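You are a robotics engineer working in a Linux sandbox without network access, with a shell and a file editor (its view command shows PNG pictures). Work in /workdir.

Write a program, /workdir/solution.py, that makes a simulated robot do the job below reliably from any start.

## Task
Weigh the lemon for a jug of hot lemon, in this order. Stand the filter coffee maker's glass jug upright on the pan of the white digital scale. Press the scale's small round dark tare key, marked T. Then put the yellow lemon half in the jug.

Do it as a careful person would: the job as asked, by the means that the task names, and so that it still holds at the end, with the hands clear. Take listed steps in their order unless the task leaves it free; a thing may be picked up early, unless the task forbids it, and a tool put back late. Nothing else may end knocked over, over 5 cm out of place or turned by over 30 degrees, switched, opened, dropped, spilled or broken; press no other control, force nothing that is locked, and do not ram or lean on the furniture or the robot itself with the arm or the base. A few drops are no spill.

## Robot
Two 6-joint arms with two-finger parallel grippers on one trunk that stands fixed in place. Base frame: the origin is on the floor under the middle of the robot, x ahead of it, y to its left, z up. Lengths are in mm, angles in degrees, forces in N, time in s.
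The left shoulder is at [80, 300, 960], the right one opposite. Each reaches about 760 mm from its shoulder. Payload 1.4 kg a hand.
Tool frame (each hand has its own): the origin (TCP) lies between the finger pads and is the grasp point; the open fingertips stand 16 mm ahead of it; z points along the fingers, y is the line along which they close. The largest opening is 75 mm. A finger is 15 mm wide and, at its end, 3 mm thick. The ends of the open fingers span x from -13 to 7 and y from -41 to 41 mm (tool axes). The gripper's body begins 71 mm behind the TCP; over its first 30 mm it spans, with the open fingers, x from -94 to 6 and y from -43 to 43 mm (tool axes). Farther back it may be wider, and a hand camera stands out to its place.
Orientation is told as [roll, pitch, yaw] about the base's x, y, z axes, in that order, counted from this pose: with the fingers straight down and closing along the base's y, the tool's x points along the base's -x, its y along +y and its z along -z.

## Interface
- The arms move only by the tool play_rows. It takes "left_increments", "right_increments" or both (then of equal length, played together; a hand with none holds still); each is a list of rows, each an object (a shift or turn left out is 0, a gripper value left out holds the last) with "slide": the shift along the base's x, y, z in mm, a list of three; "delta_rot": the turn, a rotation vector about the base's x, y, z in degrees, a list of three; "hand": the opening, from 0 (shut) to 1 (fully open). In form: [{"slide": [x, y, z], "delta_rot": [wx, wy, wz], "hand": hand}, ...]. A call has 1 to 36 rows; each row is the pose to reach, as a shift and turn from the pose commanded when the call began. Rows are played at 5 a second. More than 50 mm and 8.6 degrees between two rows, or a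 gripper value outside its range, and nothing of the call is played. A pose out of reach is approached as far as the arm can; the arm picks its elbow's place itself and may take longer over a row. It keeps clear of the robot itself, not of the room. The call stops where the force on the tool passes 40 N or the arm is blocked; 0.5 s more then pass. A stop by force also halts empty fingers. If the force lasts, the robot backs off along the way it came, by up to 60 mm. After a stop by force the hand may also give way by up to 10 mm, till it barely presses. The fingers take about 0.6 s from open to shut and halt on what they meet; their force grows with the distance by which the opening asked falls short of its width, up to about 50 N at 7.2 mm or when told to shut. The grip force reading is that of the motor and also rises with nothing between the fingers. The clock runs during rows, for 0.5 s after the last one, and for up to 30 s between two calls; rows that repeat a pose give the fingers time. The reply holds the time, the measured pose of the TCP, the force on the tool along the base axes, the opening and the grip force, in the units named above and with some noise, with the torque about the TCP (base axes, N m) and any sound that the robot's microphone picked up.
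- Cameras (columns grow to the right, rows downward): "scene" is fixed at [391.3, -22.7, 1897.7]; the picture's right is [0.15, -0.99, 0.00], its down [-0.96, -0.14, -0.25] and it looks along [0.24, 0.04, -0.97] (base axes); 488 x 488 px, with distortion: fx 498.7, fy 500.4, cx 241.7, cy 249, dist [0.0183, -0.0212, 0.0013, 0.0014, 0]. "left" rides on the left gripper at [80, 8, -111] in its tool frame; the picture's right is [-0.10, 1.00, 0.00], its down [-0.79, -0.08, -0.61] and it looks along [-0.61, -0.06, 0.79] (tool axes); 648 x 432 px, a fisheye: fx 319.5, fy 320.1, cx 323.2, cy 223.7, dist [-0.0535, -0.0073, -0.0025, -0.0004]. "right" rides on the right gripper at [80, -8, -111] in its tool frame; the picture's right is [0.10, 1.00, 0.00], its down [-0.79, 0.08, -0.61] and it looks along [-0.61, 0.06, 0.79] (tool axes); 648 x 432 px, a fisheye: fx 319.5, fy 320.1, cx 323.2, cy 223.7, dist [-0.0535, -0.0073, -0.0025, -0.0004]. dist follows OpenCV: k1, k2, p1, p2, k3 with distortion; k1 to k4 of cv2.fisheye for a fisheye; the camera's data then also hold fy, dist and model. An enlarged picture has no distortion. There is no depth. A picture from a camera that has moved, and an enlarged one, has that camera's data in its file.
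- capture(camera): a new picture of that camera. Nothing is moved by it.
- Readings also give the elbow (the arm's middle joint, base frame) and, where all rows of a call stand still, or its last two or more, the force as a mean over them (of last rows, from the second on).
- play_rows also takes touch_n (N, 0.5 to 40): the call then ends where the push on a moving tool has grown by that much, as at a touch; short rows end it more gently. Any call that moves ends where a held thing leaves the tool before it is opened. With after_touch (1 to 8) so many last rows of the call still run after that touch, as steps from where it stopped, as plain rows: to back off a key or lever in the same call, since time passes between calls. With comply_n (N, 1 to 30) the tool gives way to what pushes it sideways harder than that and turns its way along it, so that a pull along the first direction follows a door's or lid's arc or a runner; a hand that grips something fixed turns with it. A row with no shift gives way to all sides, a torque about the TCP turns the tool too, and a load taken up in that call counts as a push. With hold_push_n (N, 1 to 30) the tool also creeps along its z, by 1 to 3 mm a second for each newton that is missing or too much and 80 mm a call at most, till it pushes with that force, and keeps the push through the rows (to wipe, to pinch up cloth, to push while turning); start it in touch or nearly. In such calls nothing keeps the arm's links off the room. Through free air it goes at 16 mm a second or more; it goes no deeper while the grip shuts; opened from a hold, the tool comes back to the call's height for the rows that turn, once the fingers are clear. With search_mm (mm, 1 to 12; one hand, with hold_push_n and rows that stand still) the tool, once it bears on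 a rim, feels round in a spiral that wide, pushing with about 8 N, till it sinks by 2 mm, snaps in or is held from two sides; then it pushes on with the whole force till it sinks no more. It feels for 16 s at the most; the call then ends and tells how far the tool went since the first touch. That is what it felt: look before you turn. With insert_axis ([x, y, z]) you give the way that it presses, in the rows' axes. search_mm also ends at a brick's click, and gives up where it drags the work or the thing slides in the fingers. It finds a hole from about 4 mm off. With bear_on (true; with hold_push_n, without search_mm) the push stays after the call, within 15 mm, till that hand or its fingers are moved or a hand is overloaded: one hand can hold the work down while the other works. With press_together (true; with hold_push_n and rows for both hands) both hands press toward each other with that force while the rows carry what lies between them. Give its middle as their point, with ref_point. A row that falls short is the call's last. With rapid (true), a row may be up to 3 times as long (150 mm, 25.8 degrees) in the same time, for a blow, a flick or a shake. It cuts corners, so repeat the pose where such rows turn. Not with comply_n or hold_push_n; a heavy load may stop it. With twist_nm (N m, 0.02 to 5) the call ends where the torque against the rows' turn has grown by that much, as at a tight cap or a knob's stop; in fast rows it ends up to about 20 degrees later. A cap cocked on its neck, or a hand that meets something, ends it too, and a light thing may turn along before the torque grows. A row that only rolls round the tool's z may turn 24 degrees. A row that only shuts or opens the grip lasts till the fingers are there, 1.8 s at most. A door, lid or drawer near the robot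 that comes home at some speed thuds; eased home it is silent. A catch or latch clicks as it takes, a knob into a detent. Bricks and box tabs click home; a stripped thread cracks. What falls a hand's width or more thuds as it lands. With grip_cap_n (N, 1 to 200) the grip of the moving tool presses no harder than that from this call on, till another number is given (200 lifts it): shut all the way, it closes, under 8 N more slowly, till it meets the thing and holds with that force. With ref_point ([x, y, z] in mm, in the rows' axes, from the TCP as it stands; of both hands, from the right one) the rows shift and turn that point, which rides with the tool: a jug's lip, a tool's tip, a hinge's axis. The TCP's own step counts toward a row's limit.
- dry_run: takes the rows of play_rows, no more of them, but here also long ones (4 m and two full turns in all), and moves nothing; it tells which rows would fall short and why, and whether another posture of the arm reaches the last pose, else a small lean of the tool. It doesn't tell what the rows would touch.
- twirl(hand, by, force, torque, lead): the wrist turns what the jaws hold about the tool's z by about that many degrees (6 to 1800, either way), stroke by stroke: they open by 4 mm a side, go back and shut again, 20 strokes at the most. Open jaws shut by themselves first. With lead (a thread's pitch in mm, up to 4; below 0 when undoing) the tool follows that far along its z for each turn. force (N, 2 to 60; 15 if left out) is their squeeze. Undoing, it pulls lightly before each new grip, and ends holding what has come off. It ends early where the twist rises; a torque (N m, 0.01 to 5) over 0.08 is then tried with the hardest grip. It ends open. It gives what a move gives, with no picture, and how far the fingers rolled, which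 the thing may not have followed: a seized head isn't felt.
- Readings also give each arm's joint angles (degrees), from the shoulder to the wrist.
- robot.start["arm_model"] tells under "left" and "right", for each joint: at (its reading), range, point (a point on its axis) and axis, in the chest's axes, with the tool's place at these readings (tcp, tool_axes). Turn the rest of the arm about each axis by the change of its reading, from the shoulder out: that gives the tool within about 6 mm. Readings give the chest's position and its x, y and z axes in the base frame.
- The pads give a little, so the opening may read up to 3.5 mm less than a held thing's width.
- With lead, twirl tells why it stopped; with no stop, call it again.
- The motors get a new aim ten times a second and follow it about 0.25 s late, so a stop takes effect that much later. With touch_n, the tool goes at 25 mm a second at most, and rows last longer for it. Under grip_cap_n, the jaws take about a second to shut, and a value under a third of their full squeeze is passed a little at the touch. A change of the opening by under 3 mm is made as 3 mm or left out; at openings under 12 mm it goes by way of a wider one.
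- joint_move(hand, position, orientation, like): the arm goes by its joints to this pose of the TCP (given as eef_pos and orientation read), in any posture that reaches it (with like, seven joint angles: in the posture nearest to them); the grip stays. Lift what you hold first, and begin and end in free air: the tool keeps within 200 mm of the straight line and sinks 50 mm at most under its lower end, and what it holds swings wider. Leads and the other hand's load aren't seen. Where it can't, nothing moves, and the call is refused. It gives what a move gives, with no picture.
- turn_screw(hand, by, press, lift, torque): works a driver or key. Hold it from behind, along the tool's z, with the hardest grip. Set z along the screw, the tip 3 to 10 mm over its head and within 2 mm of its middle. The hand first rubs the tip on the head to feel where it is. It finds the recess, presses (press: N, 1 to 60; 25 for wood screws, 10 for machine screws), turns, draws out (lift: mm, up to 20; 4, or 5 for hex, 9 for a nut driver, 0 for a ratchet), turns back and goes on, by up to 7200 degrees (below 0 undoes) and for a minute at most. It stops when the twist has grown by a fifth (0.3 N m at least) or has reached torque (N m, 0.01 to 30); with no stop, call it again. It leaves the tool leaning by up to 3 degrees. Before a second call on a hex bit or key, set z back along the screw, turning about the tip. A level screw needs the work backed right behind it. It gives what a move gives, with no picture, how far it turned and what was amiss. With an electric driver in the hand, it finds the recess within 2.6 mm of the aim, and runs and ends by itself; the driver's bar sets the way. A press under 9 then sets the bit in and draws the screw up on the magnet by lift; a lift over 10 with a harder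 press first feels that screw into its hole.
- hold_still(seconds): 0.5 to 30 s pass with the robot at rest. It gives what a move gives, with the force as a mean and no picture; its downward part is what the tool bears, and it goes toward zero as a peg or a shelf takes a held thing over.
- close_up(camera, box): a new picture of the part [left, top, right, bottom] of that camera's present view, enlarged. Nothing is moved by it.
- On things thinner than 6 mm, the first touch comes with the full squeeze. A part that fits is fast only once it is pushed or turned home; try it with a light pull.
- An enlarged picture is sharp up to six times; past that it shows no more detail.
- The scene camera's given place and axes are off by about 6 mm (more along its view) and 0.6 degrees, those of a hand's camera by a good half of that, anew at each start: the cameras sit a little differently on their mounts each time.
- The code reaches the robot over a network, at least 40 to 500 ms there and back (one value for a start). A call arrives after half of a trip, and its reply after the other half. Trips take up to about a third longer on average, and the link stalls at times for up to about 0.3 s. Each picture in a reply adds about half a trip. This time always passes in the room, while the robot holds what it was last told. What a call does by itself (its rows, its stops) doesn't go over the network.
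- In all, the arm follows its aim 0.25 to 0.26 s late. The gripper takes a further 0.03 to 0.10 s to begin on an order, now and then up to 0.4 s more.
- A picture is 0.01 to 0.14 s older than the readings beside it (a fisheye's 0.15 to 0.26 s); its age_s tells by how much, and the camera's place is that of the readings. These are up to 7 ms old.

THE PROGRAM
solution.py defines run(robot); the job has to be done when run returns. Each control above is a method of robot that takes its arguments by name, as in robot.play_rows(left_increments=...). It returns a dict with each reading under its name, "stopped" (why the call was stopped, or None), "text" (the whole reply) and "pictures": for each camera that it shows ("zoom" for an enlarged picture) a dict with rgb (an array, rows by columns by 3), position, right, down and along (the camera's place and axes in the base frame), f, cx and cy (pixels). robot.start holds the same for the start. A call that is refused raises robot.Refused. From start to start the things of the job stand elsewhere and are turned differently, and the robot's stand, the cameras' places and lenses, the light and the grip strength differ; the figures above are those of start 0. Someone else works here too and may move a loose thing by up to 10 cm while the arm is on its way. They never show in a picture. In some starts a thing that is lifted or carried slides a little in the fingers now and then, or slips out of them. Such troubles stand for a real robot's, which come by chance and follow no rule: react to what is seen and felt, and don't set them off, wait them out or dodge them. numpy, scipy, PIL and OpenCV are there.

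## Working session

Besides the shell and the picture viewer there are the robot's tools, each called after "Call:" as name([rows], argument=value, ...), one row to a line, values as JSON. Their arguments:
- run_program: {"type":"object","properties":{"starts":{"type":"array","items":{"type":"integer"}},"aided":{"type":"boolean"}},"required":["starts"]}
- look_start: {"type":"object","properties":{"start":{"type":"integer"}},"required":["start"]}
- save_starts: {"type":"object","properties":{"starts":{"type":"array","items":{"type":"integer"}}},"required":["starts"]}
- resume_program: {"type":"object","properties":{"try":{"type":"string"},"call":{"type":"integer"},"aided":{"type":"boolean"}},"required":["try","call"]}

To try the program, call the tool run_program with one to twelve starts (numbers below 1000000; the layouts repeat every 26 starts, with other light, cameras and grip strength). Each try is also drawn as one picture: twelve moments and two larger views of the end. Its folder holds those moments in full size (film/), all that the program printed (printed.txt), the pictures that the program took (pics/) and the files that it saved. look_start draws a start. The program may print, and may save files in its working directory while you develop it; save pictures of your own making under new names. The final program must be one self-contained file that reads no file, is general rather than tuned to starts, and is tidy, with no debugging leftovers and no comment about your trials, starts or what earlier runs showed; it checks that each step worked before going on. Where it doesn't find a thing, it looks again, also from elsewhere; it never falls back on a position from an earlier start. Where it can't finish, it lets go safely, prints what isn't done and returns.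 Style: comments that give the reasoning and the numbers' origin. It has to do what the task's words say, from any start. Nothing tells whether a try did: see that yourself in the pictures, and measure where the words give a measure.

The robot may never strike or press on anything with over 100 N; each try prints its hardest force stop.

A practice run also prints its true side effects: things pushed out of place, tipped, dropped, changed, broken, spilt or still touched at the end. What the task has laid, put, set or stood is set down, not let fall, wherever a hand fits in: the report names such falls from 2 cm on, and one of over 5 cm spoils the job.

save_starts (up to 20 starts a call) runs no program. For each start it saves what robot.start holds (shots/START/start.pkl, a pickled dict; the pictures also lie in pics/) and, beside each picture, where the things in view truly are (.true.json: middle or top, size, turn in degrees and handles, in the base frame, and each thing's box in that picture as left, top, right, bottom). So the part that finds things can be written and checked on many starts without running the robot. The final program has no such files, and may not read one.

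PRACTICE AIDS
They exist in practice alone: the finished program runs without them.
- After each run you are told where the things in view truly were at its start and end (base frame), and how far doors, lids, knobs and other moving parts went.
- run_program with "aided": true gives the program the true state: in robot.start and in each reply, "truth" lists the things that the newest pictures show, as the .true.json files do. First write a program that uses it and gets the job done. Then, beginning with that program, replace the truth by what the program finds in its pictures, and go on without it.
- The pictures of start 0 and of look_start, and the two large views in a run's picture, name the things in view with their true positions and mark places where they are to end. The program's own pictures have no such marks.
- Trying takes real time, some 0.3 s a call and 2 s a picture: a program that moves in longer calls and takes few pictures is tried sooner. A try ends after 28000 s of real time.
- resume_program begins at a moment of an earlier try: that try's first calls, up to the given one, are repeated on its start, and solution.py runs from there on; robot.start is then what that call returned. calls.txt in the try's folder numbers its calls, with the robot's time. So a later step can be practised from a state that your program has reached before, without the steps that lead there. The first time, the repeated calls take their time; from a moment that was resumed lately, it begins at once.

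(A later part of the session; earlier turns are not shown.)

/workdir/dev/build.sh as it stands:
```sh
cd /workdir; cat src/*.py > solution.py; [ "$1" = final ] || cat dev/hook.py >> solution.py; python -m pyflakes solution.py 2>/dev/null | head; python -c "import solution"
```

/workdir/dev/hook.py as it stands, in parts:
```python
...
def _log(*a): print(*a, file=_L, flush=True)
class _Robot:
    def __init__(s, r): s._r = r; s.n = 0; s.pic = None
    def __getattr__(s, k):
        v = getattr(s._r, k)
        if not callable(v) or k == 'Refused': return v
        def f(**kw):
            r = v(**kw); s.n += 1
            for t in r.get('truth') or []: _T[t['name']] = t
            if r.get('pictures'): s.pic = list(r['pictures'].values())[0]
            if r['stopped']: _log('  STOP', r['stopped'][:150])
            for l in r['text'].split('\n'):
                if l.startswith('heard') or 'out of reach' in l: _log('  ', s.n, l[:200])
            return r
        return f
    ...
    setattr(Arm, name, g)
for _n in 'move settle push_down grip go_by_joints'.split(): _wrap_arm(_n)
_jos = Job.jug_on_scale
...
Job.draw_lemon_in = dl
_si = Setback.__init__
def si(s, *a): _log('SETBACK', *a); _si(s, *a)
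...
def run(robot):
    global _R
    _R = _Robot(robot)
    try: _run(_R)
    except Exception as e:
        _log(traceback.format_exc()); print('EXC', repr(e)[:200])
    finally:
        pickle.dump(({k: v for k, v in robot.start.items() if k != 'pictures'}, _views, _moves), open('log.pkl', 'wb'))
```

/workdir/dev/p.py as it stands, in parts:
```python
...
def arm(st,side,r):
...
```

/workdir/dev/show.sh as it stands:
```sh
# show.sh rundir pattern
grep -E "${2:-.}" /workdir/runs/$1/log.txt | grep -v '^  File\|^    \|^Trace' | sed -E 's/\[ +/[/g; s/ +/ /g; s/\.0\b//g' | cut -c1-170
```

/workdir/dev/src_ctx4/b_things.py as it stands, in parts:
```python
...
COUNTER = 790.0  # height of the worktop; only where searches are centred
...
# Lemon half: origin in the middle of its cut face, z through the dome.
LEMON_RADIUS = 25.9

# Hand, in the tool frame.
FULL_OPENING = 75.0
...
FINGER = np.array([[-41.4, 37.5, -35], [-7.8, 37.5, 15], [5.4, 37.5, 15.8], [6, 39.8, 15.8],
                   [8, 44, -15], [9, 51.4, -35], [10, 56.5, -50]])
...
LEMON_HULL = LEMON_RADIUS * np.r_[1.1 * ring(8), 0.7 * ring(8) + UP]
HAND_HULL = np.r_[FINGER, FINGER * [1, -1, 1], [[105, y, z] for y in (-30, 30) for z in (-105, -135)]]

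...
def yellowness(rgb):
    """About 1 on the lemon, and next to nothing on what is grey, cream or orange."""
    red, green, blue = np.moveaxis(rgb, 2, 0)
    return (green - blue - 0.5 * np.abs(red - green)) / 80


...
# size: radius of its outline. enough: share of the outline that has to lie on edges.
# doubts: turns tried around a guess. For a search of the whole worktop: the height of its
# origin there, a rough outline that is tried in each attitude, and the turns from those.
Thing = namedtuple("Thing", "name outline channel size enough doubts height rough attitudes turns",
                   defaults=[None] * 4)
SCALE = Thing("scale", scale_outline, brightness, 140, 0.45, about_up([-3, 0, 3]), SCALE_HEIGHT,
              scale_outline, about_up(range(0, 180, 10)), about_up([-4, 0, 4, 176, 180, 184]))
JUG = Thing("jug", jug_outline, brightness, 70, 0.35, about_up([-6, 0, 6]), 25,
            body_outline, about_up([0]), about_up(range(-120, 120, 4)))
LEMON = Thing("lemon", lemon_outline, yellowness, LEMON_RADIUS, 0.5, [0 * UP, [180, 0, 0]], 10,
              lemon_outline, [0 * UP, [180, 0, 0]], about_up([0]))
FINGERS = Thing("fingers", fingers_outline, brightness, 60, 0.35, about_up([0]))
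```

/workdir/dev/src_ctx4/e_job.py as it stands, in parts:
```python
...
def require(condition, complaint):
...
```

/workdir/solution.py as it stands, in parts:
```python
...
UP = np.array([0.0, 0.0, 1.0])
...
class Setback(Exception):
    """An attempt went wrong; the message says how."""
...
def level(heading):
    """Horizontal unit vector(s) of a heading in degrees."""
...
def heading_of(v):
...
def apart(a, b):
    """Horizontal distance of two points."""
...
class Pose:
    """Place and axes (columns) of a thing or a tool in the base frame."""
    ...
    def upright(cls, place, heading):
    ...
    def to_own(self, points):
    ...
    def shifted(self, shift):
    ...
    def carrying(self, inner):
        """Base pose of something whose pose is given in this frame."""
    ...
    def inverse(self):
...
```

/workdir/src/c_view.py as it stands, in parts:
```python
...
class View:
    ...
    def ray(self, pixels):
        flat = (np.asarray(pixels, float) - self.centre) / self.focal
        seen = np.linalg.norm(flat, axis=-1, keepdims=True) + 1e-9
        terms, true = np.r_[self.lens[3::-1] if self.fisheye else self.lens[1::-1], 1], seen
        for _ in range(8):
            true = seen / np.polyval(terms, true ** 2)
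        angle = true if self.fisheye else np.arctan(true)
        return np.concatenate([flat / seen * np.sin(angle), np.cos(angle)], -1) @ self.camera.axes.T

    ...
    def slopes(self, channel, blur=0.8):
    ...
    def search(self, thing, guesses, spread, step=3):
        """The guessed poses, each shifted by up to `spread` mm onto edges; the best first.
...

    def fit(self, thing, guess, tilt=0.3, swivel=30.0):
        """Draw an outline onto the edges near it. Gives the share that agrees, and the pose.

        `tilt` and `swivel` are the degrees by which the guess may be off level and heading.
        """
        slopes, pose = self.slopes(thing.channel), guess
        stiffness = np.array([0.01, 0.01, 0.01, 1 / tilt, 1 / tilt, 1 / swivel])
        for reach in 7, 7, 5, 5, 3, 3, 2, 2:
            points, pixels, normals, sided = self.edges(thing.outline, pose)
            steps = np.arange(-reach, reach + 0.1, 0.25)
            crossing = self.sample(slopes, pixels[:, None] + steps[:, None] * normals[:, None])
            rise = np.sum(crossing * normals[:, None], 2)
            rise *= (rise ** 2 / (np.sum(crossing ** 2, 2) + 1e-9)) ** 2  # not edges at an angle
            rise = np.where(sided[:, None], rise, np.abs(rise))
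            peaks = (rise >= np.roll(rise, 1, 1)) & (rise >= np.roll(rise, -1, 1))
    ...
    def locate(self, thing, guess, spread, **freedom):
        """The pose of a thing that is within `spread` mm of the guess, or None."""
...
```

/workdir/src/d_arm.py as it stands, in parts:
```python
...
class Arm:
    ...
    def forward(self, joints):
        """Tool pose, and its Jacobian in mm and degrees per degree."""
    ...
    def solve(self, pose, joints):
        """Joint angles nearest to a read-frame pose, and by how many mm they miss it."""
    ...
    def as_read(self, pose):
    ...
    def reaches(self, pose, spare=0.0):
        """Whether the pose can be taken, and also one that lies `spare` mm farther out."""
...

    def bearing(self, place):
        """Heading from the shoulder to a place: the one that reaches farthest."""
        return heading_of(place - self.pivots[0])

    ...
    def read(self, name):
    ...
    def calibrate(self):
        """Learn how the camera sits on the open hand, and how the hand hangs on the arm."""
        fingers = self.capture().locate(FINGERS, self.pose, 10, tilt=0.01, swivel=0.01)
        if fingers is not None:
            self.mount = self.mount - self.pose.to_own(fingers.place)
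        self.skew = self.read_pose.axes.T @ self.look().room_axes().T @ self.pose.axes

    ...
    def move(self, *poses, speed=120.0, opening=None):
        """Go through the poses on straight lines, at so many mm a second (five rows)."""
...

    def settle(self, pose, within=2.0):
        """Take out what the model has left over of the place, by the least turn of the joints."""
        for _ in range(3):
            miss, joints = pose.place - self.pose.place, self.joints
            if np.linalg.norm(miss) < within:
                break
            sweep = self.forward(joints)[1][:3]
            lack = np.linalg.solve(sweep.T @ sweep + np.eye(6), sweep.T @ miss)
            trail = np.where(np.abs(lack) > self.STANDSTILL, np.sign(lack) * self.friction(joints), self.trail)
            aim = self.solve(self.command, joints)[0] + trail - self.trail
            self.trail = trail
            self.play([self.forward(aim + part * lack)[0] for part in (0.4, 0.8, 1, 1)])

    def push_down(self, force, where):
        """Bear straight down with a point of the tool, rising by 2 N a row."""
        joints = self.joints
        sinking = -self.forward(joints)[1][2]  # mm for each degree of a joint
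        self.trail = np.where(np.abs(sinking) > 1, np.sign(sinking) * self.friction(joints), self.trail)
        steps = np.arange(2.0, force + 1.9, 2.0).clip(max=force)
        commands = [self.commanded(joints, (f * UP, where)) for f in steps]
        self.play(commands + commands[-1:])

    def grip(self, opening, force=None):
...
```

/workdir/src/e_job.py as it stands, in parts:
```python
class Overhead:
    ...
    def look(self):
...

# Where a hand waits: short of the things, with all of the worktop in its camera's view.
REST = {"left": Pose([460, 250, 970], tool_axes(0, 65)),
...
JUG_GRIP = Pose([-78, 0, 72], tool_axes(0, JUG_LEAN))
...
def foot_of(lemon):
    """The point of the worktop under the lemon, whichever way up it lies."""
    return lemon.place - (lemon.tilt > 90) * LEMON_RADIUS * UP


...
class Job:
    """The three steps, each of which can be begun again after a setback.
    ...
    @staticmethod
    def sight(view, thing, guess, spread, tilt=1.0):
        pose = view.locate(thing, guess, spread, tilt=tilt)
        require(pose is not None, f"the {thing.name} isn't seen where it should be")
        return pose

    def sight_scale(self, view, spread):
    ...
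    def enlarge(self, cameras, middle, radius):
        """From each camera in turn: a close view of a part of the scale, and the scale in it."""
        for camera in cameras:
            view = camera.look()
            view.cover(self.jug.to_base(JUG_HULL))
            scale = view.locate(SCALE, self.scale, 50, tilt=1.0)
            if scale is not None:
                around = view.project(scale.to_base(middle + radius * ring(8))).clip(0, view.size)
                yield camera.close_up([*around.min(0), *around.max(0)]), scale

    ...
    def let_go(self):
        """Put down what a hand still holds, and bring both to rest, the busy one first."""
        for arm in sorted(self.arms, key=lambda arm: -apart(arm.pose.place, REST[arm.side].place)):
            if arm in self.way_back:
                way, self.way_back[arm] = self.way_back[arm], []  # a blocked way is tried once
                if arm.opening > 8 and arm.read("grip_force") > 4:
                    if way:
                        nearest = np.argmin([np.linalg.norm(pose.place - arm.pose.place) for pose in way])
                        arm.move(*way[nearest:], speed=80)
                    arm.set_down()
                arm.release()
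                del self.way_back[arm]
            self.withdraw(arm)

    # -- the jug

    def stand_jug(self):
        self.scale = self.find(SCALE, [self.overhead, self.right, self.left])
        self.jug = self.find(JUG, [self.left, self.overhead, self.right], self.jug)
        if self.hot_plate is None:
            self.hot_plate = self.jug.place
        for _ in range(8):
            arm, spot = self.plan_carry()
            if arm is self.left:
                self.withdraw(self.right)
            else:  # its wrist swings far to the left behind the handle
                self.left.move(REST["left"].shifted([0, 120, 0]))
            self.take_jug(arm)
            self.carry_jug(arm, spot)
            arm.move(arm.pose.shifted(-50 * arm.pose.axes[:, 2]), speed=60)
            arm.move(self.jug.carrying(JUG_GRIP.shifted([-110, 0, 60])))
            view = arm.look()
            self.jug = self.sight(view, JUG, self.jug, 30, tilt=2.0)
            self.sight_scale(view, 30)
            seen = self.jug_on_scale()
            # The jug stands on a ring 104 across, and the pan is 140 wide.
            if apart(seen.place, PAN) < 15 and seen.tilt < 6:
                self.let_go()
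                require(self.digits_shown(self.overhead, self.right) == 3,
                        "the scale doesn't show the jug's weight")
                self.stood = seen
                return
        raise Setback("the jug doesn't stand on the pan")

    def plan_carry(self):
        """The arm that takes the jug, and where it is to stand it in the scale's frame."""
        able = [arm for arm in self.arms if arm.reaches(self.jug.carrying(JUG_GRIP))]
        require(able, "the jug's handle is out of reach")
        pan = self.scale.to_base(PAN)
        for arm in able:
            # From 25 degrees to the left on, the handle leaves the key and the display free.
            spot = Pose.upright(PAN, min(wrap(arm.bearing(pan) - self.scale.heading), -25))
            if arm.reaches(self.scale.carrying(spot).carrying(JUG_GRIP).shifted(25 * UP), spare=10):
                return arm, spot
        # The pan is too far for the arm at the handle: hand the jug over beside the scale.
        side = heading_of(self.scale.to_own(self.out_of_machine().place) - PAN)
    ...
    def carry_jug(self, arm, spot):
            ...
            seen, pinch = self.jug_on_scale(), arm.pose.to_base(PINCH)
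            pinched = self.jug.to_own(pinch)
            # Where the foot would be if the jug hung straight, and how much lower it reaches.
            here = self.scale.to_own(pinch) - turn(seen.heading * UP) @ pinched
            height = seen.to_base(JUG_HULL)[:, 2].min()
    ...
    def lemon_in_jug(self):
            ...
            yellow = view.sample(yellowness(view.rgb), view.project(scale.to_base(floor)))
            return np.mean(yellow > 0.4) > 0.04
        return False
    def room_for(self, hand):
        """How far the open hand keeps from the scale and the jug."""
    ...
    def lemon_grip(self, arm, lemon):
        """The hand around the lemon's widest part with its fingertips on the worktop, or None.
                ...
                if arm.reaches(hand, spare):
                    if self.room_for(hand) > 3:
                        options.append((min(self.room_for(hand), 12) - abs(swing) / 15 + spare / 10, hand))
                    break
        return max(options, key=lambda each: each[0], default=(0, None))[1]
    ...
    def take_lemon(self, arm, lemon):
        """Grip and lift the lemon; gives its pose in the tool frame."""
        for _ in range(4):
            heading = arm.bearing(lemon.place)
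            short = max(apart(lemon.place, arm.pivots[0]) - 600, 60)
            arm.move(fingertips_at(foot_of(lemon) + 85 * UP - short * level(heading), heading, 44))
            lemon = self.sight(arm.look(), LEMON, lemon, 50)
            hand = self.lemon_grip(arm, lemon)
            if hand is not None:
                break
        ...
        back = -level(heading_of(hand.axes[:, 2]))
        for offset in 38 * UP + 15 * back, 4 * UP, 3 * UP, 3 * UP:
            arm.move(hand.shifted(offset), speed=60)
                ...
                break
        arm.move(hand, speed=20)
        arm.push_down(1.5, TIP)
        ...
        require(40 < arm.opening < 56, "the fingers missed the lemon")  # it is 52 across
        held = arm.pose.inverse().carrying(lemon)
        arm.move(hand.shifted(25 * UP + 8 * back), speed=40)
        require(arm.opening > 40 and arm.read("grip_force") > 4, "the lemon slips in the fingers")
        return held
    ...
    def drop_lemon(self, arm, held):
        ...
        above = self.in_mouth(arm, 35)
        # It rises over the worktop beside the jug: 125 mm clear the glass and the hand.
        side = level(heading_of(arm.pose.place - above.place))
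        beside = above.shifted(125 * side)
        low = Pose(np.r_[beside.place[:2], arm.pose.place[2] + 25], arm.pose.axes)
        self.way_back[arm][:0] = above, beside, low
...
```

```bash
cd /workdir && cp -r src dev/src_ctx6a && python - <<'E'
import re
def edit(p,*pairs):
    s=open(p).read()
    for a,b in pairs:
        assert s.count(a)==1,(p,a,s.count(a)); s=s.replace(a,b)
    open(p,'w').write(s)
edit('src/b_things.py',
("""HAND_HULL = np.r_[FINGER, FINGER * [1, -1, 1], [[105, y, z] for y in (-30, 30) for z in (-105, -135)]]""",
"""HAND_SIDE = np.r_[FINGER, [[14, 66, -64], [-94, 43, -71], [-94, 43, -101],  # the body
                           [105, 30, -105], [105, 30, -135]]]  # the camera
HAND_HULL = np.r_[HAND_SIDE, HAND_SIDE * [1, -1, 1]]"""),
('''"""About 1 on the lemon, and next''','''"""1 to 3 on the lemon, and next'''),
("(green - blue - 0.5 * np.abs(red - green)) / 80","(green - blue - 0.5 * np.abs(red - green)) / 40"),
("""# doubts: turns tried around a guess. For a search of the whole worktop: the height of its
# origin there, a rough outline that is tried in each attitude, and the turns from those.
Thing = namedtuple("Thing", "name outline channel size enough doubts height rough attitudes turns",
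                   defaults=[None] * 4)""",
"""# tilt: degrees by which it may be off level. doubts: turns tried around a guess.
# For a search of the whole worktop: the height of its origin there, a rough outline
# that is tried in each attitude, and the turns from those.
Thing = namedtuple("Thing", "name outline channel size enough tilt doubts height rough attitudes turns",
                   defaults=[None] * 4)"""),
("140, 0.45, about_up","140, 0.45, 1, about_up"),("70, 0.35, about_up","70, 0.35, 1, about_up"),
("LEMON_RADIUS, 0.5, [0","LEMON_RADIUS, 0.4, 30, [0"),("60, 0.35, about_up","60, 0.35, 0.01, about_up"),
("LEMON_RADIUS = 25.9\n","LEMON_RADIUS = 25.9\nLEMON_WEIGHT = 0.39  # N; the scale shows 40 g\n"))
edit('src/c_view.py',
("guess, tilt=0.3, swivel=30.0):","guess, tilt=None, swivel=30.0):"),
("        slopes, pose = self.slopes(thing.channel), guess\n","        slopes, pose, tilt = self.slopes(thing.channel), guess, tilt or thing.tilt\n"))
s=open('src/d_arm.py').read()
s=s[:s.index("    def settle(")]+s[s.index("    def push_down("):]
open('src/d_arm.py','w').write(s)
edit('src/d_arm.py',
("10, tilt=0.01, swivel=0.01)","10, swivel=0.01)"),
("    def bearing(self, place):",'''    def elbow_at(self, pose):
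        """The elbow's bend in that pose. The straighter the arm, the less steadily it moves."""
        return self.solve(self.as_read(pose), self.zero)[0][2]

    def bearing(self, place):'''))
s=open('src/e_job.py').read()
s=re.sub(r" *arm\.settle\(.*\n","",s)
open('src/e_job.py','w').write(s)
edit('src/e_job.py',
('''    """The point of the worktop under the lemon, whichever way up it lies."""
    return lemon.place - (lemon.tilt > 90) * LEMON_RADIUS * UP''',
'''    """The point of the worktop under the lemon, whether it lies flat, leans or is on its dome."""
    return lemon.place - np.sin(np.radians(min(lemon.tilt, 90))) * LEMON_RADIUS * UP'''),
("""    def sight(view, thing, guess, spread, tilt=1.0):
        pose = view.locate(thing, guess, spread, tilt=tilt)""","""    def sight(view, thing, guess, spread, **freedom):
        pose = view.locate(thing, guess, spread, **freedom)"""),
("view.locate(SCALE, self.scale, 50, tilt=1.0)","view.locate(SCALE, self.scale, 50)"),
("""        able = [arm for arm in self.arms if arm.reaches(self.jug.carrying(JUG_GRIP))]
        require(able, "the jug's handle is out of reach")
""","""        grip = self.jug.carrying(JUG_GRIP)
        able = sorted((arm for arm in self.arms if arm.reaches(grip)), key=lambda arm: -arm.elbow_at(grip))
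        require(able, "the jug's handle is out of reach")
"""),
("""            pinched = self.jug.to_own(pinch)
            # Where the foot would be if the jug hung straight, and how much lower it reaches.
""","""            # As it is set down by its handle, the jug rocks about 10 mm forward.
            pinched = self.jug.to_own(pinch) - [10, 0, 0]
            # Where it would come to stand, and how much lower than a straight one it hangs.
"""),
("np.mean(yellow > 0.4)","np.mean(yellow > 0.8)"),
("""                    if self.room_for(hand) > 3:
                        options.append((min(self.room_for(hand), 12) - abs(swing) / 15 + spare / 10, hand))
""","""                    room = self.room_for(hand.shifted(8 * UP))  # it may lie on the scale
                    if room > 3:
                        options.append((min(room, 12) - abs(swing) / 15 + spare / 10, hand))
"""),
('''        """Grip and lift the lemon; gives its pose in the tool frame."""
''','''        """Grip and lift the lemon; gives its pose in the tool frame."""
        # From afar, its height is the least certain part of its place.
        lemon = Pose.upright(np.r_[lemon.place[:2], COUNTER + 5], 0)
'''),
("""            lemon = self.sight(arm.look(), LEMON, lemon, 50)
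            hand = self.lemon_grip(arm, lemon)
""","""            view = arm.look()
            lemon = self.sight(view, LEMON, lemon, 50)
            if apart(lemon.place, self.jug.place) < 180:  # then the room beside it counts
                self.sight_scale(view, 25)
            hand = self.lemon_grip(arm, lemon)
"""),
(s[s.index("        for offset in 38 * UP + 15 * back"):s.index("        arm.move(hand, speed=20)")],
"""        for offset in 38 * UP + 15 * back, 4 * UP:
            arm.move(hand.shifted(offset), speed=60)
            view = arm.look()
            # Under the hand it may be too shaded to see; closing the fingers then tells.
            seen = self.sight(view, LEMON, lemon, 15) if offset[2] > 10 else view.locate(LEMON, lemon, 15) or lemon
            # The open fingers have 11 mm to spare on each side.
            require(apart(seen.place, lemon.place) < 11, "the lemon has been moved")
            hand, lemon = hand.shifted(seen.place - lemon.place), seen
"""),
("""        held = arm.pose.inverse().carrying(lemon)
        arm.move(""","""        held = arm.pose.inverse().carrying(lemon)
        arm.load = -LEMON_WEIGHT * UP, held.place
        arm.move("""),
("""        # It rises over the worktop beside the jug: 125 mm clear the glass and the hand.
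        side = level(heading_of(arm.pose.place - above.place))
        beside = above.shifted(125 * side)
""","""        # It goes low as far as there is open worktop, up to 180 mm from the jug, and rises there.
        side = level(heading_of(arm.pose.place - above.place))
        beside = above.shifted(np.clip(apart(arm.pose.place, above.place), 125, 180) * side)
"""),
("""        del self.way_back[arm]
        arm.grip(60)
""","""        del self.way_back[arm]
        arm.grip(60)
        arm.load = None
"""),
("        for _ in range(8):\n            if succeeds","        for _ in range(ATTEMPTS):\n            if succeeds"),
("# Where a hand waits","ATTEMPTS = 10  # at each step\n\n# Where a hand waits"))
edit('dev/hook.py',
("'move settle push_down","'move push_down"),
("            r = v(**kw); s.n += 1\n","""            hit = False
            if k == 'play_rows' and _INJ['armed']:
                _INJ['armed'] = False; rows = kw['right_increments']; hit = True
                far = [i for i, r in enumerate(rows) if np.linalg.norm(np.subtract(r['slide'], rows[-1]['slide'])) > _INJ['near']]
                n = int(_INJ['rng'].integers(max(far[-1] - _INJ['span'], 0), far[-1] + 1))
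                kw = dict(right_increments=[dict(r, hand=0.9) if i >= n else r for i, r in enumerate(rows[:n + 3])])
                _log('INJECT row', n, 'of', len(rows))
            r = v(**kw); s.n += 1
            if hit: r = dict(r, stopped='injected')
"""),
("class _Robot:","_INJ = dict(armed=False, left=0, near=50, span=8)\nclass _Robot:"),
("_si = Setback.__init__","""_drop = Job.drop_lemon
def drop(s, a, h):
    if _INJ['left'] > 0: _INJ['left'] -= 1; _INJ['armed'] = True
    return _drop(s, a, h)
Job.drop_lemon = drop
_si = Setback.__init__"""),
("    _R = _Robot(robot)\n","    _R = _Robot(robot); _INJ['rng'] = np.random.default_rng(int(abs(robot.start['left_eef_pos'][0] * 1000 + robot.start['right_eef_pos'][1] * 77)))\n"))
E
cat > dev/inj.sh <<'E'
sh /workdir/dev/build.sh; cat >> /workdir/solution.py <<X
_INJ['left'] = $1; ATTEMPTS = $1 + 8
import builtins
def print(*a, **k):
    if k or not str(a[0]).startswith('Setback'): builtins.print(*a, **k)
X
E
sh dev/inj.sh 5; python dev/lay.py | cut -c1-170 | awk '{print $1,$7,$8,$9,$(NF-9),$(NF-7),$(NF-6),$(NF-5),$(NF-2),$(NF-1),$NF}' | head -30
```

```text
0 machine 75.0 75.0 pan room 105 143 60 0.05 0.83
1 -100.] machine 75.0 pan room 56 92 45 0.02 0.02
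2 -147.] machine 75.0 pan room 89 121 55 0.02 0.26
3 -190.] machine 75.0 pan room 54 64 45 0.02 0.82
4 machine 75.0 75.0 pan room 25 65 60 0.02 0.67
5 -208.] machine 75.0 pan room 23 63 50 0.02 0.49
6 -100.] machine 75.0 pan room 31 81 60 0.02 0.04
7 -150.] machine 75.0 pan room 149 144 50 0.02 0.49
8 -100.] machine 75.0 pan room 25 97 55 0.02 0.02
9 -169.] machine 75.0 pan room 63 101 55 0.02 0.52
10 -156.] machine 75.0 pan room 38 76 55 0.02 0.70
11 -100.] machine 75.0 pan room 110 143 45 0.02 0.11
12 machine 75.0 75.0 pan room 26 57 50 0.02 0.91
13 -129.] machine 75.0 pan room 134 150 55 0.02 0.30
14 -176.] machine 75.0 pan room 57 96 55 0.02 0.60
15 -100.] machine 75.0 pan room 136 161 60 0.02 0.30
16 -252.] hand-over machine pan room 32 87 50 0.03 0.02
17 -235.] hand-over machine pan room 50 88 50 0.03 0.51
18 -312.] hand-over machine pan room 28 53 55 0.03 0.89
19 -100.] machine 75.0 pan room 45 61 45 0.02 0.86
20 -302.] hand-over machine pan room 14 75 55 0.03 0.03
21 -100.] machine 75.0 pan room 26 76 50 0.02 0.02
22 -173.] hand-over machine pan room 23 72 65 0.03 0.80
23 machine 75.0 75.0 pan room 109 132 50 0.02 0.69
24 -100.] machine 75.0 pan room 5 66 50 0.02 0.02
25 -241.] hand-over machine pan room 13 63 65 0.03 0.71
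```

Call:
run_program(starts=[21], aided=true)

```text
start 21: the program ran to its end; ended at 306 s after 213 calls; force stops 0; side effects: none; picture: runs/025_start21/film.png
truly, at the start (base frame, mm): coffee jug middle [740.0, 251.0, 892.0], turned -168.0 degrees; kitchen scale pan top [632.0, -100.0, 808.0], turned -90.0 degrees; kitchen scale tare button middle [528.0, -155.0, 809.0], slid to -0.0 (shut 0.0, open 2.0); lemon half middle [550.0, -253.0, 803.0], turned 137.0 degrees; kitchen scale middle [614.0, -100.0, 799.0], turned -90.0 degrees; corner cupboard second drawer middle [643.0, -250.0, 678.0], slid to 0.0 (shut 0.0, open 266.0); coffee maker switch middle [714.0, 336.0, 814.0], turned to 0.0 degrees (shut 0.0, open 50.0); corner cupboard first drawer middle [643.0, 150.0, 678.0], slid to 0.0 (shut 0.0, open 266.0); coffee filter cone middle [764.0, 256.0, 1023.0], turned -148.0 degrees; filter coffee maker middle [789.0, 216.0, 944.0], turned -148.0 degrees
truly, at the end (base frame, mm): coffee jug middle [612.0, -89.0, 872.0], turned 144.0 degrees; kitchen scale pan top [632.0, -100.0, 808.0], turned -90.0 degrees; kitchen scale tare button middle [528.0, -155.0, 809.0], slid to -0.0 (shut 0.0, open 2.0); lemon half middle [627.0, -103.0, 825.0], turned -170.0 degrees; coffee filter cone middle [764.0, 256.0, 1023.0], turned -148.0 degrees; coffee maker switch middle [714.0, 336.0, 814.0], turned to 0.0 degrees (shut 0.0, open 50.0); kitchen scale middle [614.0, -100.0, 799.0], turned -90.0 degrees; corner cupboard first drawer middle [643.0, 150.0, 678.0], slid to 0.0 (shut 0.0, open 266.0); filter coffee maker middle [789.0, 216.0, 944.0], turned -148.0 degrees; corner cupboard second drawer middle [643.0, -250.0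, 678.0], slid to 0.0 (shut 0.0, open 266.0); mug middle [783.0, 247.0, 1228.0], turned -170.0 degrees; mug middle [783.0, 132.0, 1228.0], turned -170.0 degrees
truly, parts that move: kitchen scale tare button slides from 0 (shut) to 2 (open) mm: -0 at the start, -0 to 2 on the way, -0 at the end; corner cupboard second drawer slides from 0 (shut) to 266 (open) mm: 0 at the start, 0 to 0 on the way, 0 at the end; coffee maker switch turns from 0 (shut) to 50 (open) degrees: 0 at the start, 0 to 0 on the way, 0 at the end; corner cupboard first drawer slides from 0 (shut) to 266 (open) mm: 0 at the start, 0 to 0 on the way, 0 at the end
Done: the jug stands on the tared scale, with the lemon in it.
```

```bash
cd /workdir && cat > dev/inj.py <<'E'
import sys,glob,re
for d in sorted(glob.glob(f'/workdir/runs/{sys.argv[1]}_*'),key=lambda x:int(x.split('start')[1])):
    L=open(d+'/log.txt').read().split('\n'); o=[]; sc=None; mn=1
    for l in L:
        m=re.search(r'scale .*true \[(\d+), (\S+),',l)
        if m and not sc: sc=int(m[1]),int(m[2])
        m=re.search(r'INJUG (\w+) (\d+) true \[(\d+), (\S+), (\d+)\] \S+ tilt (\d+)',l)
        if m: o.append(f'\n  #{m[2]} ({int(m[3])-sc[0]},{int(m[4])-sc[1]},{m[5]}) t{m[6]}'+(' IN' if m[1]=='True' else ''))
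        if l.startswith('INJECT'): o.append('drop')
        if l.startswith('RAKE'): o.append('rake')
        if l.startswith('SETBACK') and 'injected' not in l: o.append('!'+l[8:60])
        m=re.match(r'r grip #\d+.*\] h (\S+) 0 F.* g (\S+)',l)
        if m and float(m[2])>20: o.append(f'h{m[1]}g{m[2]}')
        if l.startswith('Traceback'): o.append('EXC')
    print(d.split('start')[1],sc,'end',re.findall(r'scale .*true \[(\d+), (\S+),.*\] (\S+)',open(d+'/log.txt').read())[-1],' '.join(o))
E
python dev/inj.py 025
```

```text
Traceback (most recent call last):
  File "/workdir/dev/inj.py", line 15, in <module>
    print(d.split('start')[1],sc,'end',re.findall(r'scale .*true \[(\d+), (\S+),.*\] (\S+)',open(d+'/log.txt').read())[-1],' '.join(o))
                                       ~~~~~~~~~~~~~~~~~~~~~~~~~~~~~~~~~~~~~~~~~~~~~~~~~~~~~~~~~~~~~~~~~~~~~~~~~~~~~~~^^^^
IndexError: list index out of range
```

```bash
cd /workdir; sed -i "s/    L=open(d+'\/log.txt').read().split('\\\\n'); o=\[\]; sc=None; mn=1/    TX=re.sub(r'\\\\.0\\\\b','',open(d+'\/log.txt').read()); L=TX.split('\\\\n'); o=[]; sc=None/; s/,open(d+'\/log.txt').read())\[-1\]/,TX)[-1]/" dev/inj.py; python dev/inj.py 025
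```

```text
21 (614, -100) end ('614', '-100', '-90') 
  #66 (-64,-153,803) t0 h5g49 drop 
  #86 (-26,-113,811) t21 rake h6g49.3 drop 
  #115 (-13,-116,803) t0 h68g48.2 drop 
  #135 (-11,-124,803) t0 !the lemon isn't seen where it should be 
  #146 (-25,-190,803) t0 h0g49 drop 
  #166 (-33,-171,803) t0 h3g49 drop 
  #186 (-38,-166,803) t0 h3g49 
  #211 (13,-3,825) t0 IN
```

```bash
cd /workdir && sh dev/show.sh 025_start21 | awk '/#13[7-9] |#14[0-2] /' | cut -c1-150; python dev/st.py 025 | head -1; sh dev/show.sh 025_start21 | tail -22 | head -14 | cut -c1-150
```

```text
 see #137 v57 lemon 0.92 [604.8 -224.1 787. ] h -0.6 tilt 1.3 true [603, -224, 803] 155 tilt 0 
r move #138 t202.2 [539.2 -233.3 894.5] h 8 err [0.2 0. -0.1] [-0.1 -0.2 -0.1] F [-3.8 -1.3 -0.4] g 74.9 0
 see #139 v58 lemon 0.89 [602.6 -222.7 789.3] h 4.2 tilt 1.1 true [603, -224, 803] 155 tilt 0 
 see #139 v59 scale 0.73 [612.9 -99.3 806.3] h 0.5 tilt 0.7 true [614, -100, 799] -90 tilt 0 
r move #140 t206.9 [594.7 -241.9 842.2] h 68 err [-0.3 -0.2 0.8] [-0.1 -0.2 0. ] F [-6.8 1.5 0.6] g 74.9 0.1
 see #141 v60 lemon 0.35 [606.2 -254.3 782.6] h -11.4 tilt 175.3 true [589, -290, 803] 153 tilt 0 NONE
r move #142 t209.3 [573.5 -293.7 898.2] h 68 err [-0.3 -0.3 -1.6] [-0.1 0.3 -0.1] F [0. 1.1 -1.9] g 74.9 0.1
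025 offsets [-0.2 -3.4]
r move #193 t277.7 [572.7 -267.3 808.8] h 3 err [0.2 -1.3 0.2] [-0.3 0. -0.1] F [-4.3 -0.4 1.6] g 74.9 0.2
 see #194 v80 lemon 0.84 [576.8 -268. 789. ] h -4.9 tilt 0.6 true [576, -266, 803] 175 tilt 0 
r move #195 t279 [574.7 -267.7 806.7] h 4 err [1. 0.5 2.5] [-0.3 -0.2 0.1] F [-4. -0.2 1.7] g 74.9 0.1
r push_down #196 t280 [575. -267.7 806.3] h 4 1.5 F [0.6 0.6 2.6] g 74.9 0
r grip #197 t282.8 [574.2 -267.9 805.9] h 3 0 F [-1.7 0. 3.1] g 49 9.6
r move #198 t284.6 [564.5 -267.9 825.8] h 4 err [-1.2 0.9 -3.4] [-0. 0.3 -0.2] F [4.7 0.5 -2.4] g 49 9.8
r move #199 t289.4 [622.4 -103.5 982.1] h 19 err [0.2 -1.6 -0.3] [-0. -0.1 0.1] F [-6.7 -3.2 -3.5] g 49 8.9
 see #200 v81 jug 0.54 [630.9 -103.2 807. ] h -35.4 tilt 0.4 true [631.8 -103.4] z [808, 936] h -36 tilt 0 
r move #201 t291.4 [623.3 -106.7 965.4] h 19 err [-0.9 -1.2 -2.5] [-0.3 0.4 0.1] F [2.2 0.1 2.5] g 49 9.3
 see #202 v82 jug 0.51 [631.4 -106. 807.4] h -36 tilt 0.3 true [631.8 -103.4] z [808, 936] h -36 tilt 0 
r move #203 t293.2 [622.9 -108. 959.1] h 19 err [-1.7 0.4 0.9] [-0.2 0.2 0.1] F [5.8 2. 0.1] g 49 9.5
r move #204 t295.2 [622.9 -108.5 933.6] h 19 err [-1.7 -0.1 -1.6] [-0. 0.6 0.2] F [-0.1 0. 1.6] g 49 9.2
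 205 heard: thud
r grip #205 t296.5 [623.1 -108.4 932.3] h 19 60 F [1.2 0. 1.8] g 60.1 0.2
```

Call:
run_program(starts=[7,9,24,20,25,12], aided=true)

```text
start 7: the program ran to its end; ended at 340 s after 232 calls; force stops 0; side effects: none; picture: runs/026_start7/film.png
truly, at the start (base frame, mm): coffee jug middle [740.0, 201.0, 892.0], turned -168.0 degrees; kitchen scale pan top [645.0, -150.0, 808.0], turned -90.0 degrees; kitchen scale tare button middle [541.0, -205.0, 809.0], slid to -0.0 (shut 0.0, open 2.0); lemon half middle [654.0, -458.0, 803.0], turned -37.0 degrees; kitchen scale middle [627.0, -150.0, 799.0], turned -90.0 degrees; corner cupboard second drawer middle [643.0, -300.0, 678.0], slid to 0.0 (shut 0.0, open 266.0); coffee maker switch middle [714.0, 286.0, 814.0], turned to 0.0 degrees (shut 0.0, open 50.0); corner cupboard first drawer middle [643.0, 100.0, 678.0], slid to 0.0 (shut 0.0, open 266.0); coffee filter cone middle [764.0, 206.0, 1023.0], turned -148.0 degrees; filter coffee maker middle [789.0, 166.0, 944.0], turned -148.0 degrees
truly, at the end (base frame, mm): coffee jug middle [624.0, -134.0, 872.0], turned 142.0 degrees; kitchen scale pan top [645.0, -150.0, 808.0], turned -90.0 degrees; kitchen scale tare button middle [541.0, -205.0, 809.0], slid to -0.0 (shut 0.0, open 2.0); lemon half middle [638.0, -149.0, 825.0], turned 96.0 degrees; coffee maker switch middle [714.0, 286.0, 814.0], turned to 0.0 degrees (shut 0.0, open 50.0); coffee filter cone middle [764.0, 206.0, 1023.0], turned -148.0 degrees; kitchen scale middle [627.0, -150.0, 799.0], turned -90.0 degrees; filter coffee maker middle [789.0, 166.0, 944.0], turned -148.0 degrees; corner cupboard second drawer middle [643.0, -300.0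, 678.0], slid to 0.0 (shut 0.0, open 266.0); corner cupboard first drawer middle [643.0, 100.0, 678.0], slid to 0.0 (shut 0.0, open 266.0); mug middle [783.0, 197.0, 1228.0], turned -170.0 degrees
truly, parts that move: kitchen scale tare button slides from 0 (shut) to 2 (open) mm: -0 at the start, -0 to 2 on the way, -0 at the end; corner cupboard second drawer slides from 0 (shut) to 266 (open) mm: 0 at the start, 0 to 0 on the way, 0 at the end; coffee maker switch turns from 0 (shut) to 50 (open) degrees: 0 at the start, 0 to 0 on the way, 0 at the end; corner cupboard first drawer slides from 0 (shut) to 266 (open) mm: 0 at the start, 0 to 0 on the way, 0 at the end
Done: the jug stands on the tared scale, with the lemon in it.

start 9: the program ran to its end; ended at 335 s after 225 calls; force stops 0; side effects: none; picture: runs/026_start9/film.png
truly, at the start (base frame, mm): coffee jug middle [740.0, 251.0, 892.0], turned -168.0 degrees; kitchen scale pan top [678.0, -169.0, 808.0], turned -90.0 degrees; kitchen scale tare button middle [574.0, -224.0, 809.0], slid to -0.0 (shut 0.0, open 2.0); lemon half middle [672.0, -377.0, 803.0], turned -52.0 degrees; kitchen scale middle [660.0, -169.0, 799.0], turned -90.0 degrees; coffee maker switch middle [714.0, 336.0, 814.0], turned to 0.0 degrees (shut 0.0, open 50.0); corner cupboard second drawer middle [643.0, -250.0, 678.0], slid to 0.0 (shut 0.0, open 266.0); corner cupboard first drawer middle [643.0, 150.0, 678.0], slid to 0.0 (shut 0.0, open 266.0); coffee filter cone middle [764.0, 256.0, 1023.0], turned -148.0 degrees; filter coffee maker middle [789.0, 216.0, 944.0], turned -148.0 degrees
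truly, at the end (base frame, mm): coffee jug middle [665.0, -157.0, 872.0], turned 144.0 degrees; kitchen scale pan top [678.0, -169.0, 808.0], turned -90.0 degrees; kitchen scale tare button middle [574.0, -224.0, 809.0], slid to -0.0 (shut 0.0, open 2.0); lemon half middle [678.0, -170.0, 825.0], turned -9.0 degrees; coffee maker switch middle [714.0, 336.0, 814.0], turned to 0.0 degrees (shut 0.0, open 50.0); coffee filter cone middle [764.0, 256.0, 1023.0], turned -148.0 degrees; corner cupboard first drawer middle [643.0, 150.0, 678.0], slid to 0.0 (shut 0.0, open 266.0); kitchen scale middle [660.0, -169.0, 799.0], turned -90.0 degrees; filter coffee maker middle [789.0, 216.0, 944.0], turned -148.0 degrees; corner cupboard second drawer middle [643.0, -250.0, 678.0], slid to 0.0 (shut 0.0, open 266.0); mug middle [783.0, 247.0, 1228.0], turned -170.0 degrees; mug middle [783.0, 132.0, 1228.0], turned -170.0 degrees
truly, parts that move: kitchen scale tare button slides from 0 (shut) to 2 (open) mm: -0 at the start, -0 to 2 on the way, -0 at the end; coffee maker switch turns from 0 (shut) to 50 (open) degrees: 0 at the start, 0 to 0 on the way, 0 at the end; corner cupboard second drawer slides from 0 (shut) to 266 (open) mm: 0 at the start, 0 to 0 on the way, 0 at the end; corner cupboard first drawer slides from 0 (shut) to 266 (open) mm: 0 at the start, 0 to 0 on the way, 0 at the end
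Done: the jug stands on the tared scale, with the lemon in it.

start 24: the program ran to its end; ended at 279 s after 201 calls; force stops 0; side effects: none; picture: runs/026_start24/film.png
truly, at the start (base frame, mm): coffee jug middle [740.0, 251.0, 892.0], turned -168.0 degrees; kitchen scale pan top [635.0, -100.0, 808.0], turned -90.0 degrees; kitchen scale tare button middle [531.0, -155.0, 809.0], slid to -0.0 (shut 0.0, open 2.0); lemon half middle [551.0, -233.0, 803.0], turned 108.0 degrees; kitchen scale middle [617.0, -100.0, 799.0], turned -90.0 degrees; corner cupboard second drawer middle [643.0, -250.0, 678.0], slid to 0.0 (shut 0.0, open 266.0); coffee maker switch middle [714.0, 336.0, 814.0], turned to 0.0 degrees (shut 0.0, open 50.0); corner cupboard first drawer middle [643.0, 150.0, 678.0], slid to 0.0 (shut 0.0, open 266.0); coffee filter cone middle [764.0, 256.0, 1023.0], turned -148.0 degrees; filter coffee maker middle [789.0, 216.0, 944.0], turned -148.0 degrees
truly, at the end (base frame, mm): coffee jug middle [616.0, -84.0, 872.0], turned 144.0 degrees; kitchen scale pan top [635.0, -100.0, 808.0], turned -90.0 degrees; kitchen scale tare button middle [531.0, -155.0, 809.0], slid to -0.0 (shut 0.0, open 2.0); lemon half middle [633.0, -99.0, 825.0], turned 144.0 degrees; coffee filter cone middle [764.0, 256.0, 1023.0], turned -148.0 degrees; coffee maker switch middle [714.0, 336.0, 814.0], turned to 0.0 degrees (shut 0.0, open 50.0); kitchen scale middle [617.0, -100.0, 799.0], turned -90.0 degrees; corner cupboard first drawer middle [643.0, 150.0, 678.0], slid to 0.0 (shut 0.0, open 266.0); filter coffee maker middle [789.0, 216.0, 944.0], turned -148.0 degrees; corner cupboard second drawer middle [643.0, -250.0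, 678.0], slid to 0.0 (shut 0.0, open 266.0); mug middle [783.0, 247.0, 1228.0], turned -170.0 degrees; mug middle [783.0, 132.0, 1228.0], turned -170.0 degrees
truly, parts that move: kitchen scale tare button slides from 0 (shut) to 2 (open) mm: -0 at the start, -0 to 2 on the way, -0 at the end; corner cupboard second drawer slides from 0 (shut) to 266 (open) mm: 0 at the start, 0 to 0 on the way, 0 at the end; coffee maker switch turns from 0 (shut) to 50 (open) degrees: 0 at the start, 0 to 0 on the way, 0 at the end; corner cupboard first drawer slides from 0 (shut) to 266 (open) mm: 0 at the start, 0 to 0 on the way, 0 at the end
Done: the jug stands on the tared scale, with the lemon in it.

start 20: the program ran to its end; ended at 410 s after 271 calls; force stops 0; side effects: none; picture: runs/026_start20/film.png
truly, at the start (base frame, mm): coffee jug middle [740.0, 201.0, 892.0], turned -168.0 degrees; kitchen scale pan top [678.0, -302.0, 808.0], turned -90.0 degrees; kitchen scale tare button middle [574.0, -357.0, 809.0], slid to -0.0 (shut 0.0, open 2.0); lemon half middle [560.0, -447.0, 803.0], turned -170.0 degrees; kitchen scale middle [660.0, -302.0, 799.0], turned -90.0 degrees; corner cupboard second drawer middle [643.0, -300.0, 678.0], slid to 0.0 (shut 0.0, open 266.0); coffee maker switch middle [714.0, 286.0, 814.0], turned to 0.0 degrees (shut 0.0, open 50.0); corner cupboard first drawer middle [643.0, 100.0, 678.0], slid to 0.0 (shut 0.0, open 266.0); coffee filter cone middle [764.0, 206.0, 1023.0], turned -148.0 degrees; filter coffee maker middle [789.0, 166.0, 944.0], turned -148.0 degrees
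truly, at the end (base frame, mm): coffee jug middle [653.0, -291.0, 872.0], turned 150.0 degrees; kitchen scale pan top [678.0, -302.0, 808.0], turned -90.0 degrees; kitchen scale tare button middle [574.0, -357.0, 809.0], slid to -0.0 (shut 0.0, open 2.0); lemon half middle [655.0, -301.0, 825.0], turned 175.0 degrees; coffee maker switch middle [714.0, 286.0, 814.0], turned to 0.0 degrees (shut 0.0, open 50.0); kitchen scale middle [660.0, -302.0, 799.0], turned -90.0 degrees; coffee filter cone middle [764.0, 206.0, 1023.0], turned -148.0 degrees; filter coffee maker middle [789.0, 166.0, 944.0], turned -148.0 degrees; corner cupboard first drawer middle [643.0, 100.0, 678.0], slid to 0.0 (shut 0.0, open 266.0); corner cupboard second drawer middle [643.0, -300.0, 678.0], slid to 0.0 (shut 0.0, open 266.0); mug middle [783.0, 197.0, 1228.0], turned -170.0 degrees
truly, parts that move: kitchen scale tare button slides from 0 (shut) to 2 (open) mm: -0 at the start, -0 to 2 on the way, -0 at the end; corner cupboard second drawer slides from 0 (shut) to 266 (open) mm: 0 at the start, 0 to 0 on the way, 0 at the end; coffee maker switch turns from 0 (shut) to 50 (open) degrees: 0 at the start, 0 to 0 on the way, 0 at the end; corner cupboard first drawer slides from 0 (shut) to 266 (open) mm: 0 at the start, 0 to 0 on the way, 0 at the end
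Done: the jug stands on the tared scale, with the lemon in it.

start 25: the program ran to its end; ended at 377 s after 240 calls; force stops 0; side effects: none; picture: runs/026_start25/film.png
truly, at the start (base frame, mm): coffee jug middle [790.0, 201.0, 892.0], turned -168.0 degrees; kitchen scale pan top [728.0, -241.0, 808.0], turned -90.0 degrees; kitchen scale tare button middle [624.0, -296.0, 809.0], slid to -0.0 (shut 0.0, open 2.0); lemon half middle [700.0, -385.0, 803.0], turned -12.0 degrees; kitchen scale middle [710.0, -241.0, 799.0], turned -90.0 degrees; corner cupboard second drawer middle [693.0, -300.0, 678.0], slid to 0.0 (shut 0.0, open 266.0); coffee maker switch middle [764.0, 286.0, 814.0], turned to 0.0 degrees (shut 0.0, open 50.0); corner cupboard first drawer middle [693.0, 100.0, 678.0], slid to 0.0 (shut 0.0, open 266.0); coffee filter cone middle [814.0, 206.0, 1023.0], turned -148.0 degrees
truly, at the end (base frame, mm): coffee jug middle [707.0, -227.0, 872.0], turned 150.0 degrees; kitchen scale pan top [728.0, -241.0, 808.0], turned -90.0 degrees; kitchen scale tare button middle [624.0, -296.0, 809.0], slid to -0.0 (shut 0.0, open 2.0); lemon half middle [725.0, -240.0, 825.0], turned -9.0 degrees; coffee maker switch middle [764.0, 286.0, 814.0], turned to 0.0 degrees (shut 0.0, open 50.0); coffee filter cone middle [814.0, 206.0, 1023.0], turned -148.0 degrees; kitchen scale middle [710.0, -241.0, 799.0], turned -90.0 degrees; corner cupboard first drawer middle [693.0, 100.0, 678.0], slid to 0.0 (shut 0.0, open 266.0); filter coffee maker middle [839.0, 166.0, 944.0], turned -148.0 degrees; corner cupboard second drawer middle [693.0, -300.0, 678.0], slid to 0.0 (shut 0.0, open 266.0)
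truly, parts that move: kitchen scale tare button slides from 0 (shut) to 2 (open) mm: -0 at the start, -0 to 2 on the way, -0 at the end; corner cupboard second drawer slides from 0 (shut) to 266 (open) mm: 0 at the start, 0 to 0 on the way, 0 at the end; coffee maker switch turns from 0 (shut) to 50 (open) degrees: 0 at the start, 0 to 0 on the way, 0 at the end; corner cupboard first drawer slides from 0 (shut) to 266 (open) mm: 0 at the start, 0 to 0 on the way, 0 at the end
Done: the jug stands on the tared scale, with the lemon in it.

start 12: the program ran to its end; ended at 534 s after 275 calls; force stops 0; side effects: none; picture: runs/026_start12/film.png
truly, at the start (base frame, mm): coffee jug middle [690.0, 251.0, 892.0], turned -168.0 degrees; kitchen scale pan top [628.0, -42.0, 808.0], turned -90.0 degrees; kitchen scale tare button middle [524.0, -97.0, 809.0], slid to -0.0 (shut 0.0, open 2.0); lemon half middle [711.0, -194.0, 803.0], turned -110.0 degrees; coffee maker switch middle [664.0, 336.0, 814.0], turned to 0.0 degrees (shut 0.0, open 50.0); corner cupboard second drawer middle [593.0, -250.0, 678.0], slid to 0.0 (shut 0.0, open 266.0); corner cupboard first drawer middle [593.0, 150.0, 678.0], slid to 0.0 (shut 0.0, open 266.0); kitchen scale middle [610.0, -42.0, 799.0], turned -90.0 degrees; coffee filter cone middle [714.0, 256.0, 1023.0], turned -148.0 degrees; filter coffee maker middle [739.0, 216.0, 944.0], turned -148.0 degrees
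truly, at the end (base frame, mm): coffee jug middle [611.0, -29.0, 872.0], turned 148.0 degrees; kitchen scale pan top [628.0, -42.0, 808.0], turned -90.0 degrees; kitchen scale tare button middle [524.0, -97.0, 809.0], slid to -0.0 (shut 0.0, open 2.0); lemon half middle [628.0, -169.0, 803.0], turned -76.0 degrees; coffee filter cone middle [714.0, 256.0, 1023.0], turned -148.0 degrees; coffee maker switch middle [664.0, 336.0, 814.0], turned to 0.0 degrees (shut 0.0, open 50.0); filter coffee maker middle [739.0, 216.0, 944.0], turned -148.0 degrees; corner cupboard second drawer middle [593.0, -250.0, 678.0], slid to 0.0 (shut 0.0, open 266.0); corner cupboard first drawer middle [593.0, 150.0, 678.0], slid to 0.0 (shut 0.0, open 266.0); kitchen scale middle [610.0, -42.0, 799.0], turned -90.0 degrees; mug middle [733.0, 247.0, 1228.0], turned -170.0 degrees; mug middle [733.0, 132.0, 1228.0], turned -170.0 degrees; mug middle [733.0, 17.0, 1228.0], turned -170.0 degrees
truly, parts that move: kitchen scale tare button slides from 0 (shut) to 2 (open) mm: -0 at the start, -0 to 2 on the way, -0 at the end; coffee maker switch turns from 0 (shut) to 50 (open) degrees: 0 at the start, 0 to 0 on the way, 0 at the end; corner cupboard second drawer slides from 0 (shut) to 266 (open) mm: 0 at the start, 0 to 0 on the way, 0 at the end; corner cupboard first drawer slides from 0 (shut) to 266 (open) mm: 0 at the start, 0 to 0 on the way, 0 at the end
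Not done: putting the lemon in the jug
```

```bash
cd /workdir && python dev/inj.py 026; python dev/st.py 026 | head -1
```

```text
7 (627, -150) end ('627', '-150', '-90') 
  #63 (27,-308,803) t0 h-16g48.5 drop 
  #83 (12,-176,803) t0 h-4g49 drop 
  #103 (-9,-219,803) t0 h-8g49.3 drop 
  #123 (-18,-176,803) t0 h-4g48.3 drop 
  #143 (-25,-170,803) t0 h-3g48.5 drop 
  #163 (7,-175,810) t113 !the lemon isn't seen where it should be 
  #172 (7,-175,810) t113 !the lemon isn't seen where it should be 
  #181 (7,-175,810) t113 h-5g26.2 !the fingers missed the lemon h-4g23.6 
  #205 (4,-164,803) t180 h-2g47.9 
  #230 (11,1,825) t180 IN
9 (660, -169) end ('660', '-169', '-90') 
  #65 (12,-208,803) t0 h-7g49.7 drop 
  #85 (12,-107,803) t175 rake h-11g47.5 drop 
  #114 (-16,-122,803) t167 h63g47.9 drop 
  #134 (-54,-223,803) t167 h-11g47.9 drop 
  #154 (-45,-175,803) t180 !the lemon isn't seen where it should be 
  #165 (31,-206,803) t180 !the lemon has been moved 
  #178 (31,-206,803) t180 h-7g49 drop 
  #198 (20,-185,803) t180 h-5g48.2 
  #223 (18,-1,825) t180 IN
12 (610, -42) end ('610', '-42', '-90') 
  #64 (101,-152,803) t0 !the lemon isn't seen where it should be 
  #75 (187,-170,803) t0 rake h9g48.9 drop 
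  #104 (50,-169,803) t0 h9g48 drop 
  #124 (31,-84,821) t0 rake !the lemon isn't seen where it should be 
  #137 (31,-84,821) t0 rake !the lemon isn't seen where it should be 
  #150 (31,-84,821) t0 rake !the lemon isn't seen where it should be 
  #163 (31,-84,821) t0 rake !the lemon isn't seen where it should be 
  #176 (31,-84,821) t0 rake !the lemon isn't seen where it should be 
  #189 (31,-84,821) t0 rake !the lemon isn't seen where it should be 
  #202 (31,-84,821) t0 rake !the lemon isn't seen where it should be 
  #215 (27,-84,821) t0 rake !the lemon isn't seen where it should be 
  #228 (26,-109,812) t22 rake h62g48.9 drop 
  #257 (26,-136,803) t0 h14g48.6 drop
20 (660, -302) end ('660', '-302', '-90') 
  #97 (-100,-145,803) t0 h-16g48.4 drop 
  #117 (-56,-118,803) t0 h-42g45.2 drop 
  #137 (-55,-114,803) t0 rake h-13g48.4 drop 
  #166 (-57,-131,803) t0 h-34g48.8 drop 
  #186 (-37,-110,812) t22 rake h-13g48.4 drop 
  #215 (-90,-130,810) t112 !the fingers missed the lemon 
  #233 (-63,-131,805) t146 !the lemon has been moved 
  #244 (-63,-131,805) t146 h-14g46 
  #269 (-5,1,825) t167 IN
24 (617, -100) end ('617', '-100', '-90') 
  #63 (-66,-133,803) t0 h46g48.3 drop 
  #83 (-70,-139,803) t0 h7g49.2 drop 
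  #103 (-83,-136,803) t0 !the lemon isn't seen where it should be 
  #114 (-34,-187,803) t0 h1g48.9 drop 
  #134 (-38,-149,803) t0 h6g48.9 drop 
  #154 (-43,-142,803) t0 h7g48.9 drop 
  #174 (-52,-138,803) t0 h7g49.5 
  #199 (16,1,825) t0 IN
25 (710, -241) end ('710', '-241', '-90') 
  #102 (-10,-144,803) t0 !the lemon has been moved 
  #113 (-75,-130,803) t0 h-27g49.3 drop 
  #133 (-83,-124,803) t0 h-48g49 drop 
  #153 (-91,-115,803) t0 h-67g48.5 drop 
  #173 (-46,-140,803) t167 h-8g47.8 drop 
  #193 (-45,-139,803) t167 h-8g47.6 drop 
  #213 (-59,-135,803) t180 h-7g48.1 
  #238 (15,1,825) t180 IN
026 offsets [ 3.5 -0.3] [-4.8 -1.2] [0.8 1.6] [ 1.4 -0.9] [-1.7 -0.1] [ 6.6 -1.7]
```

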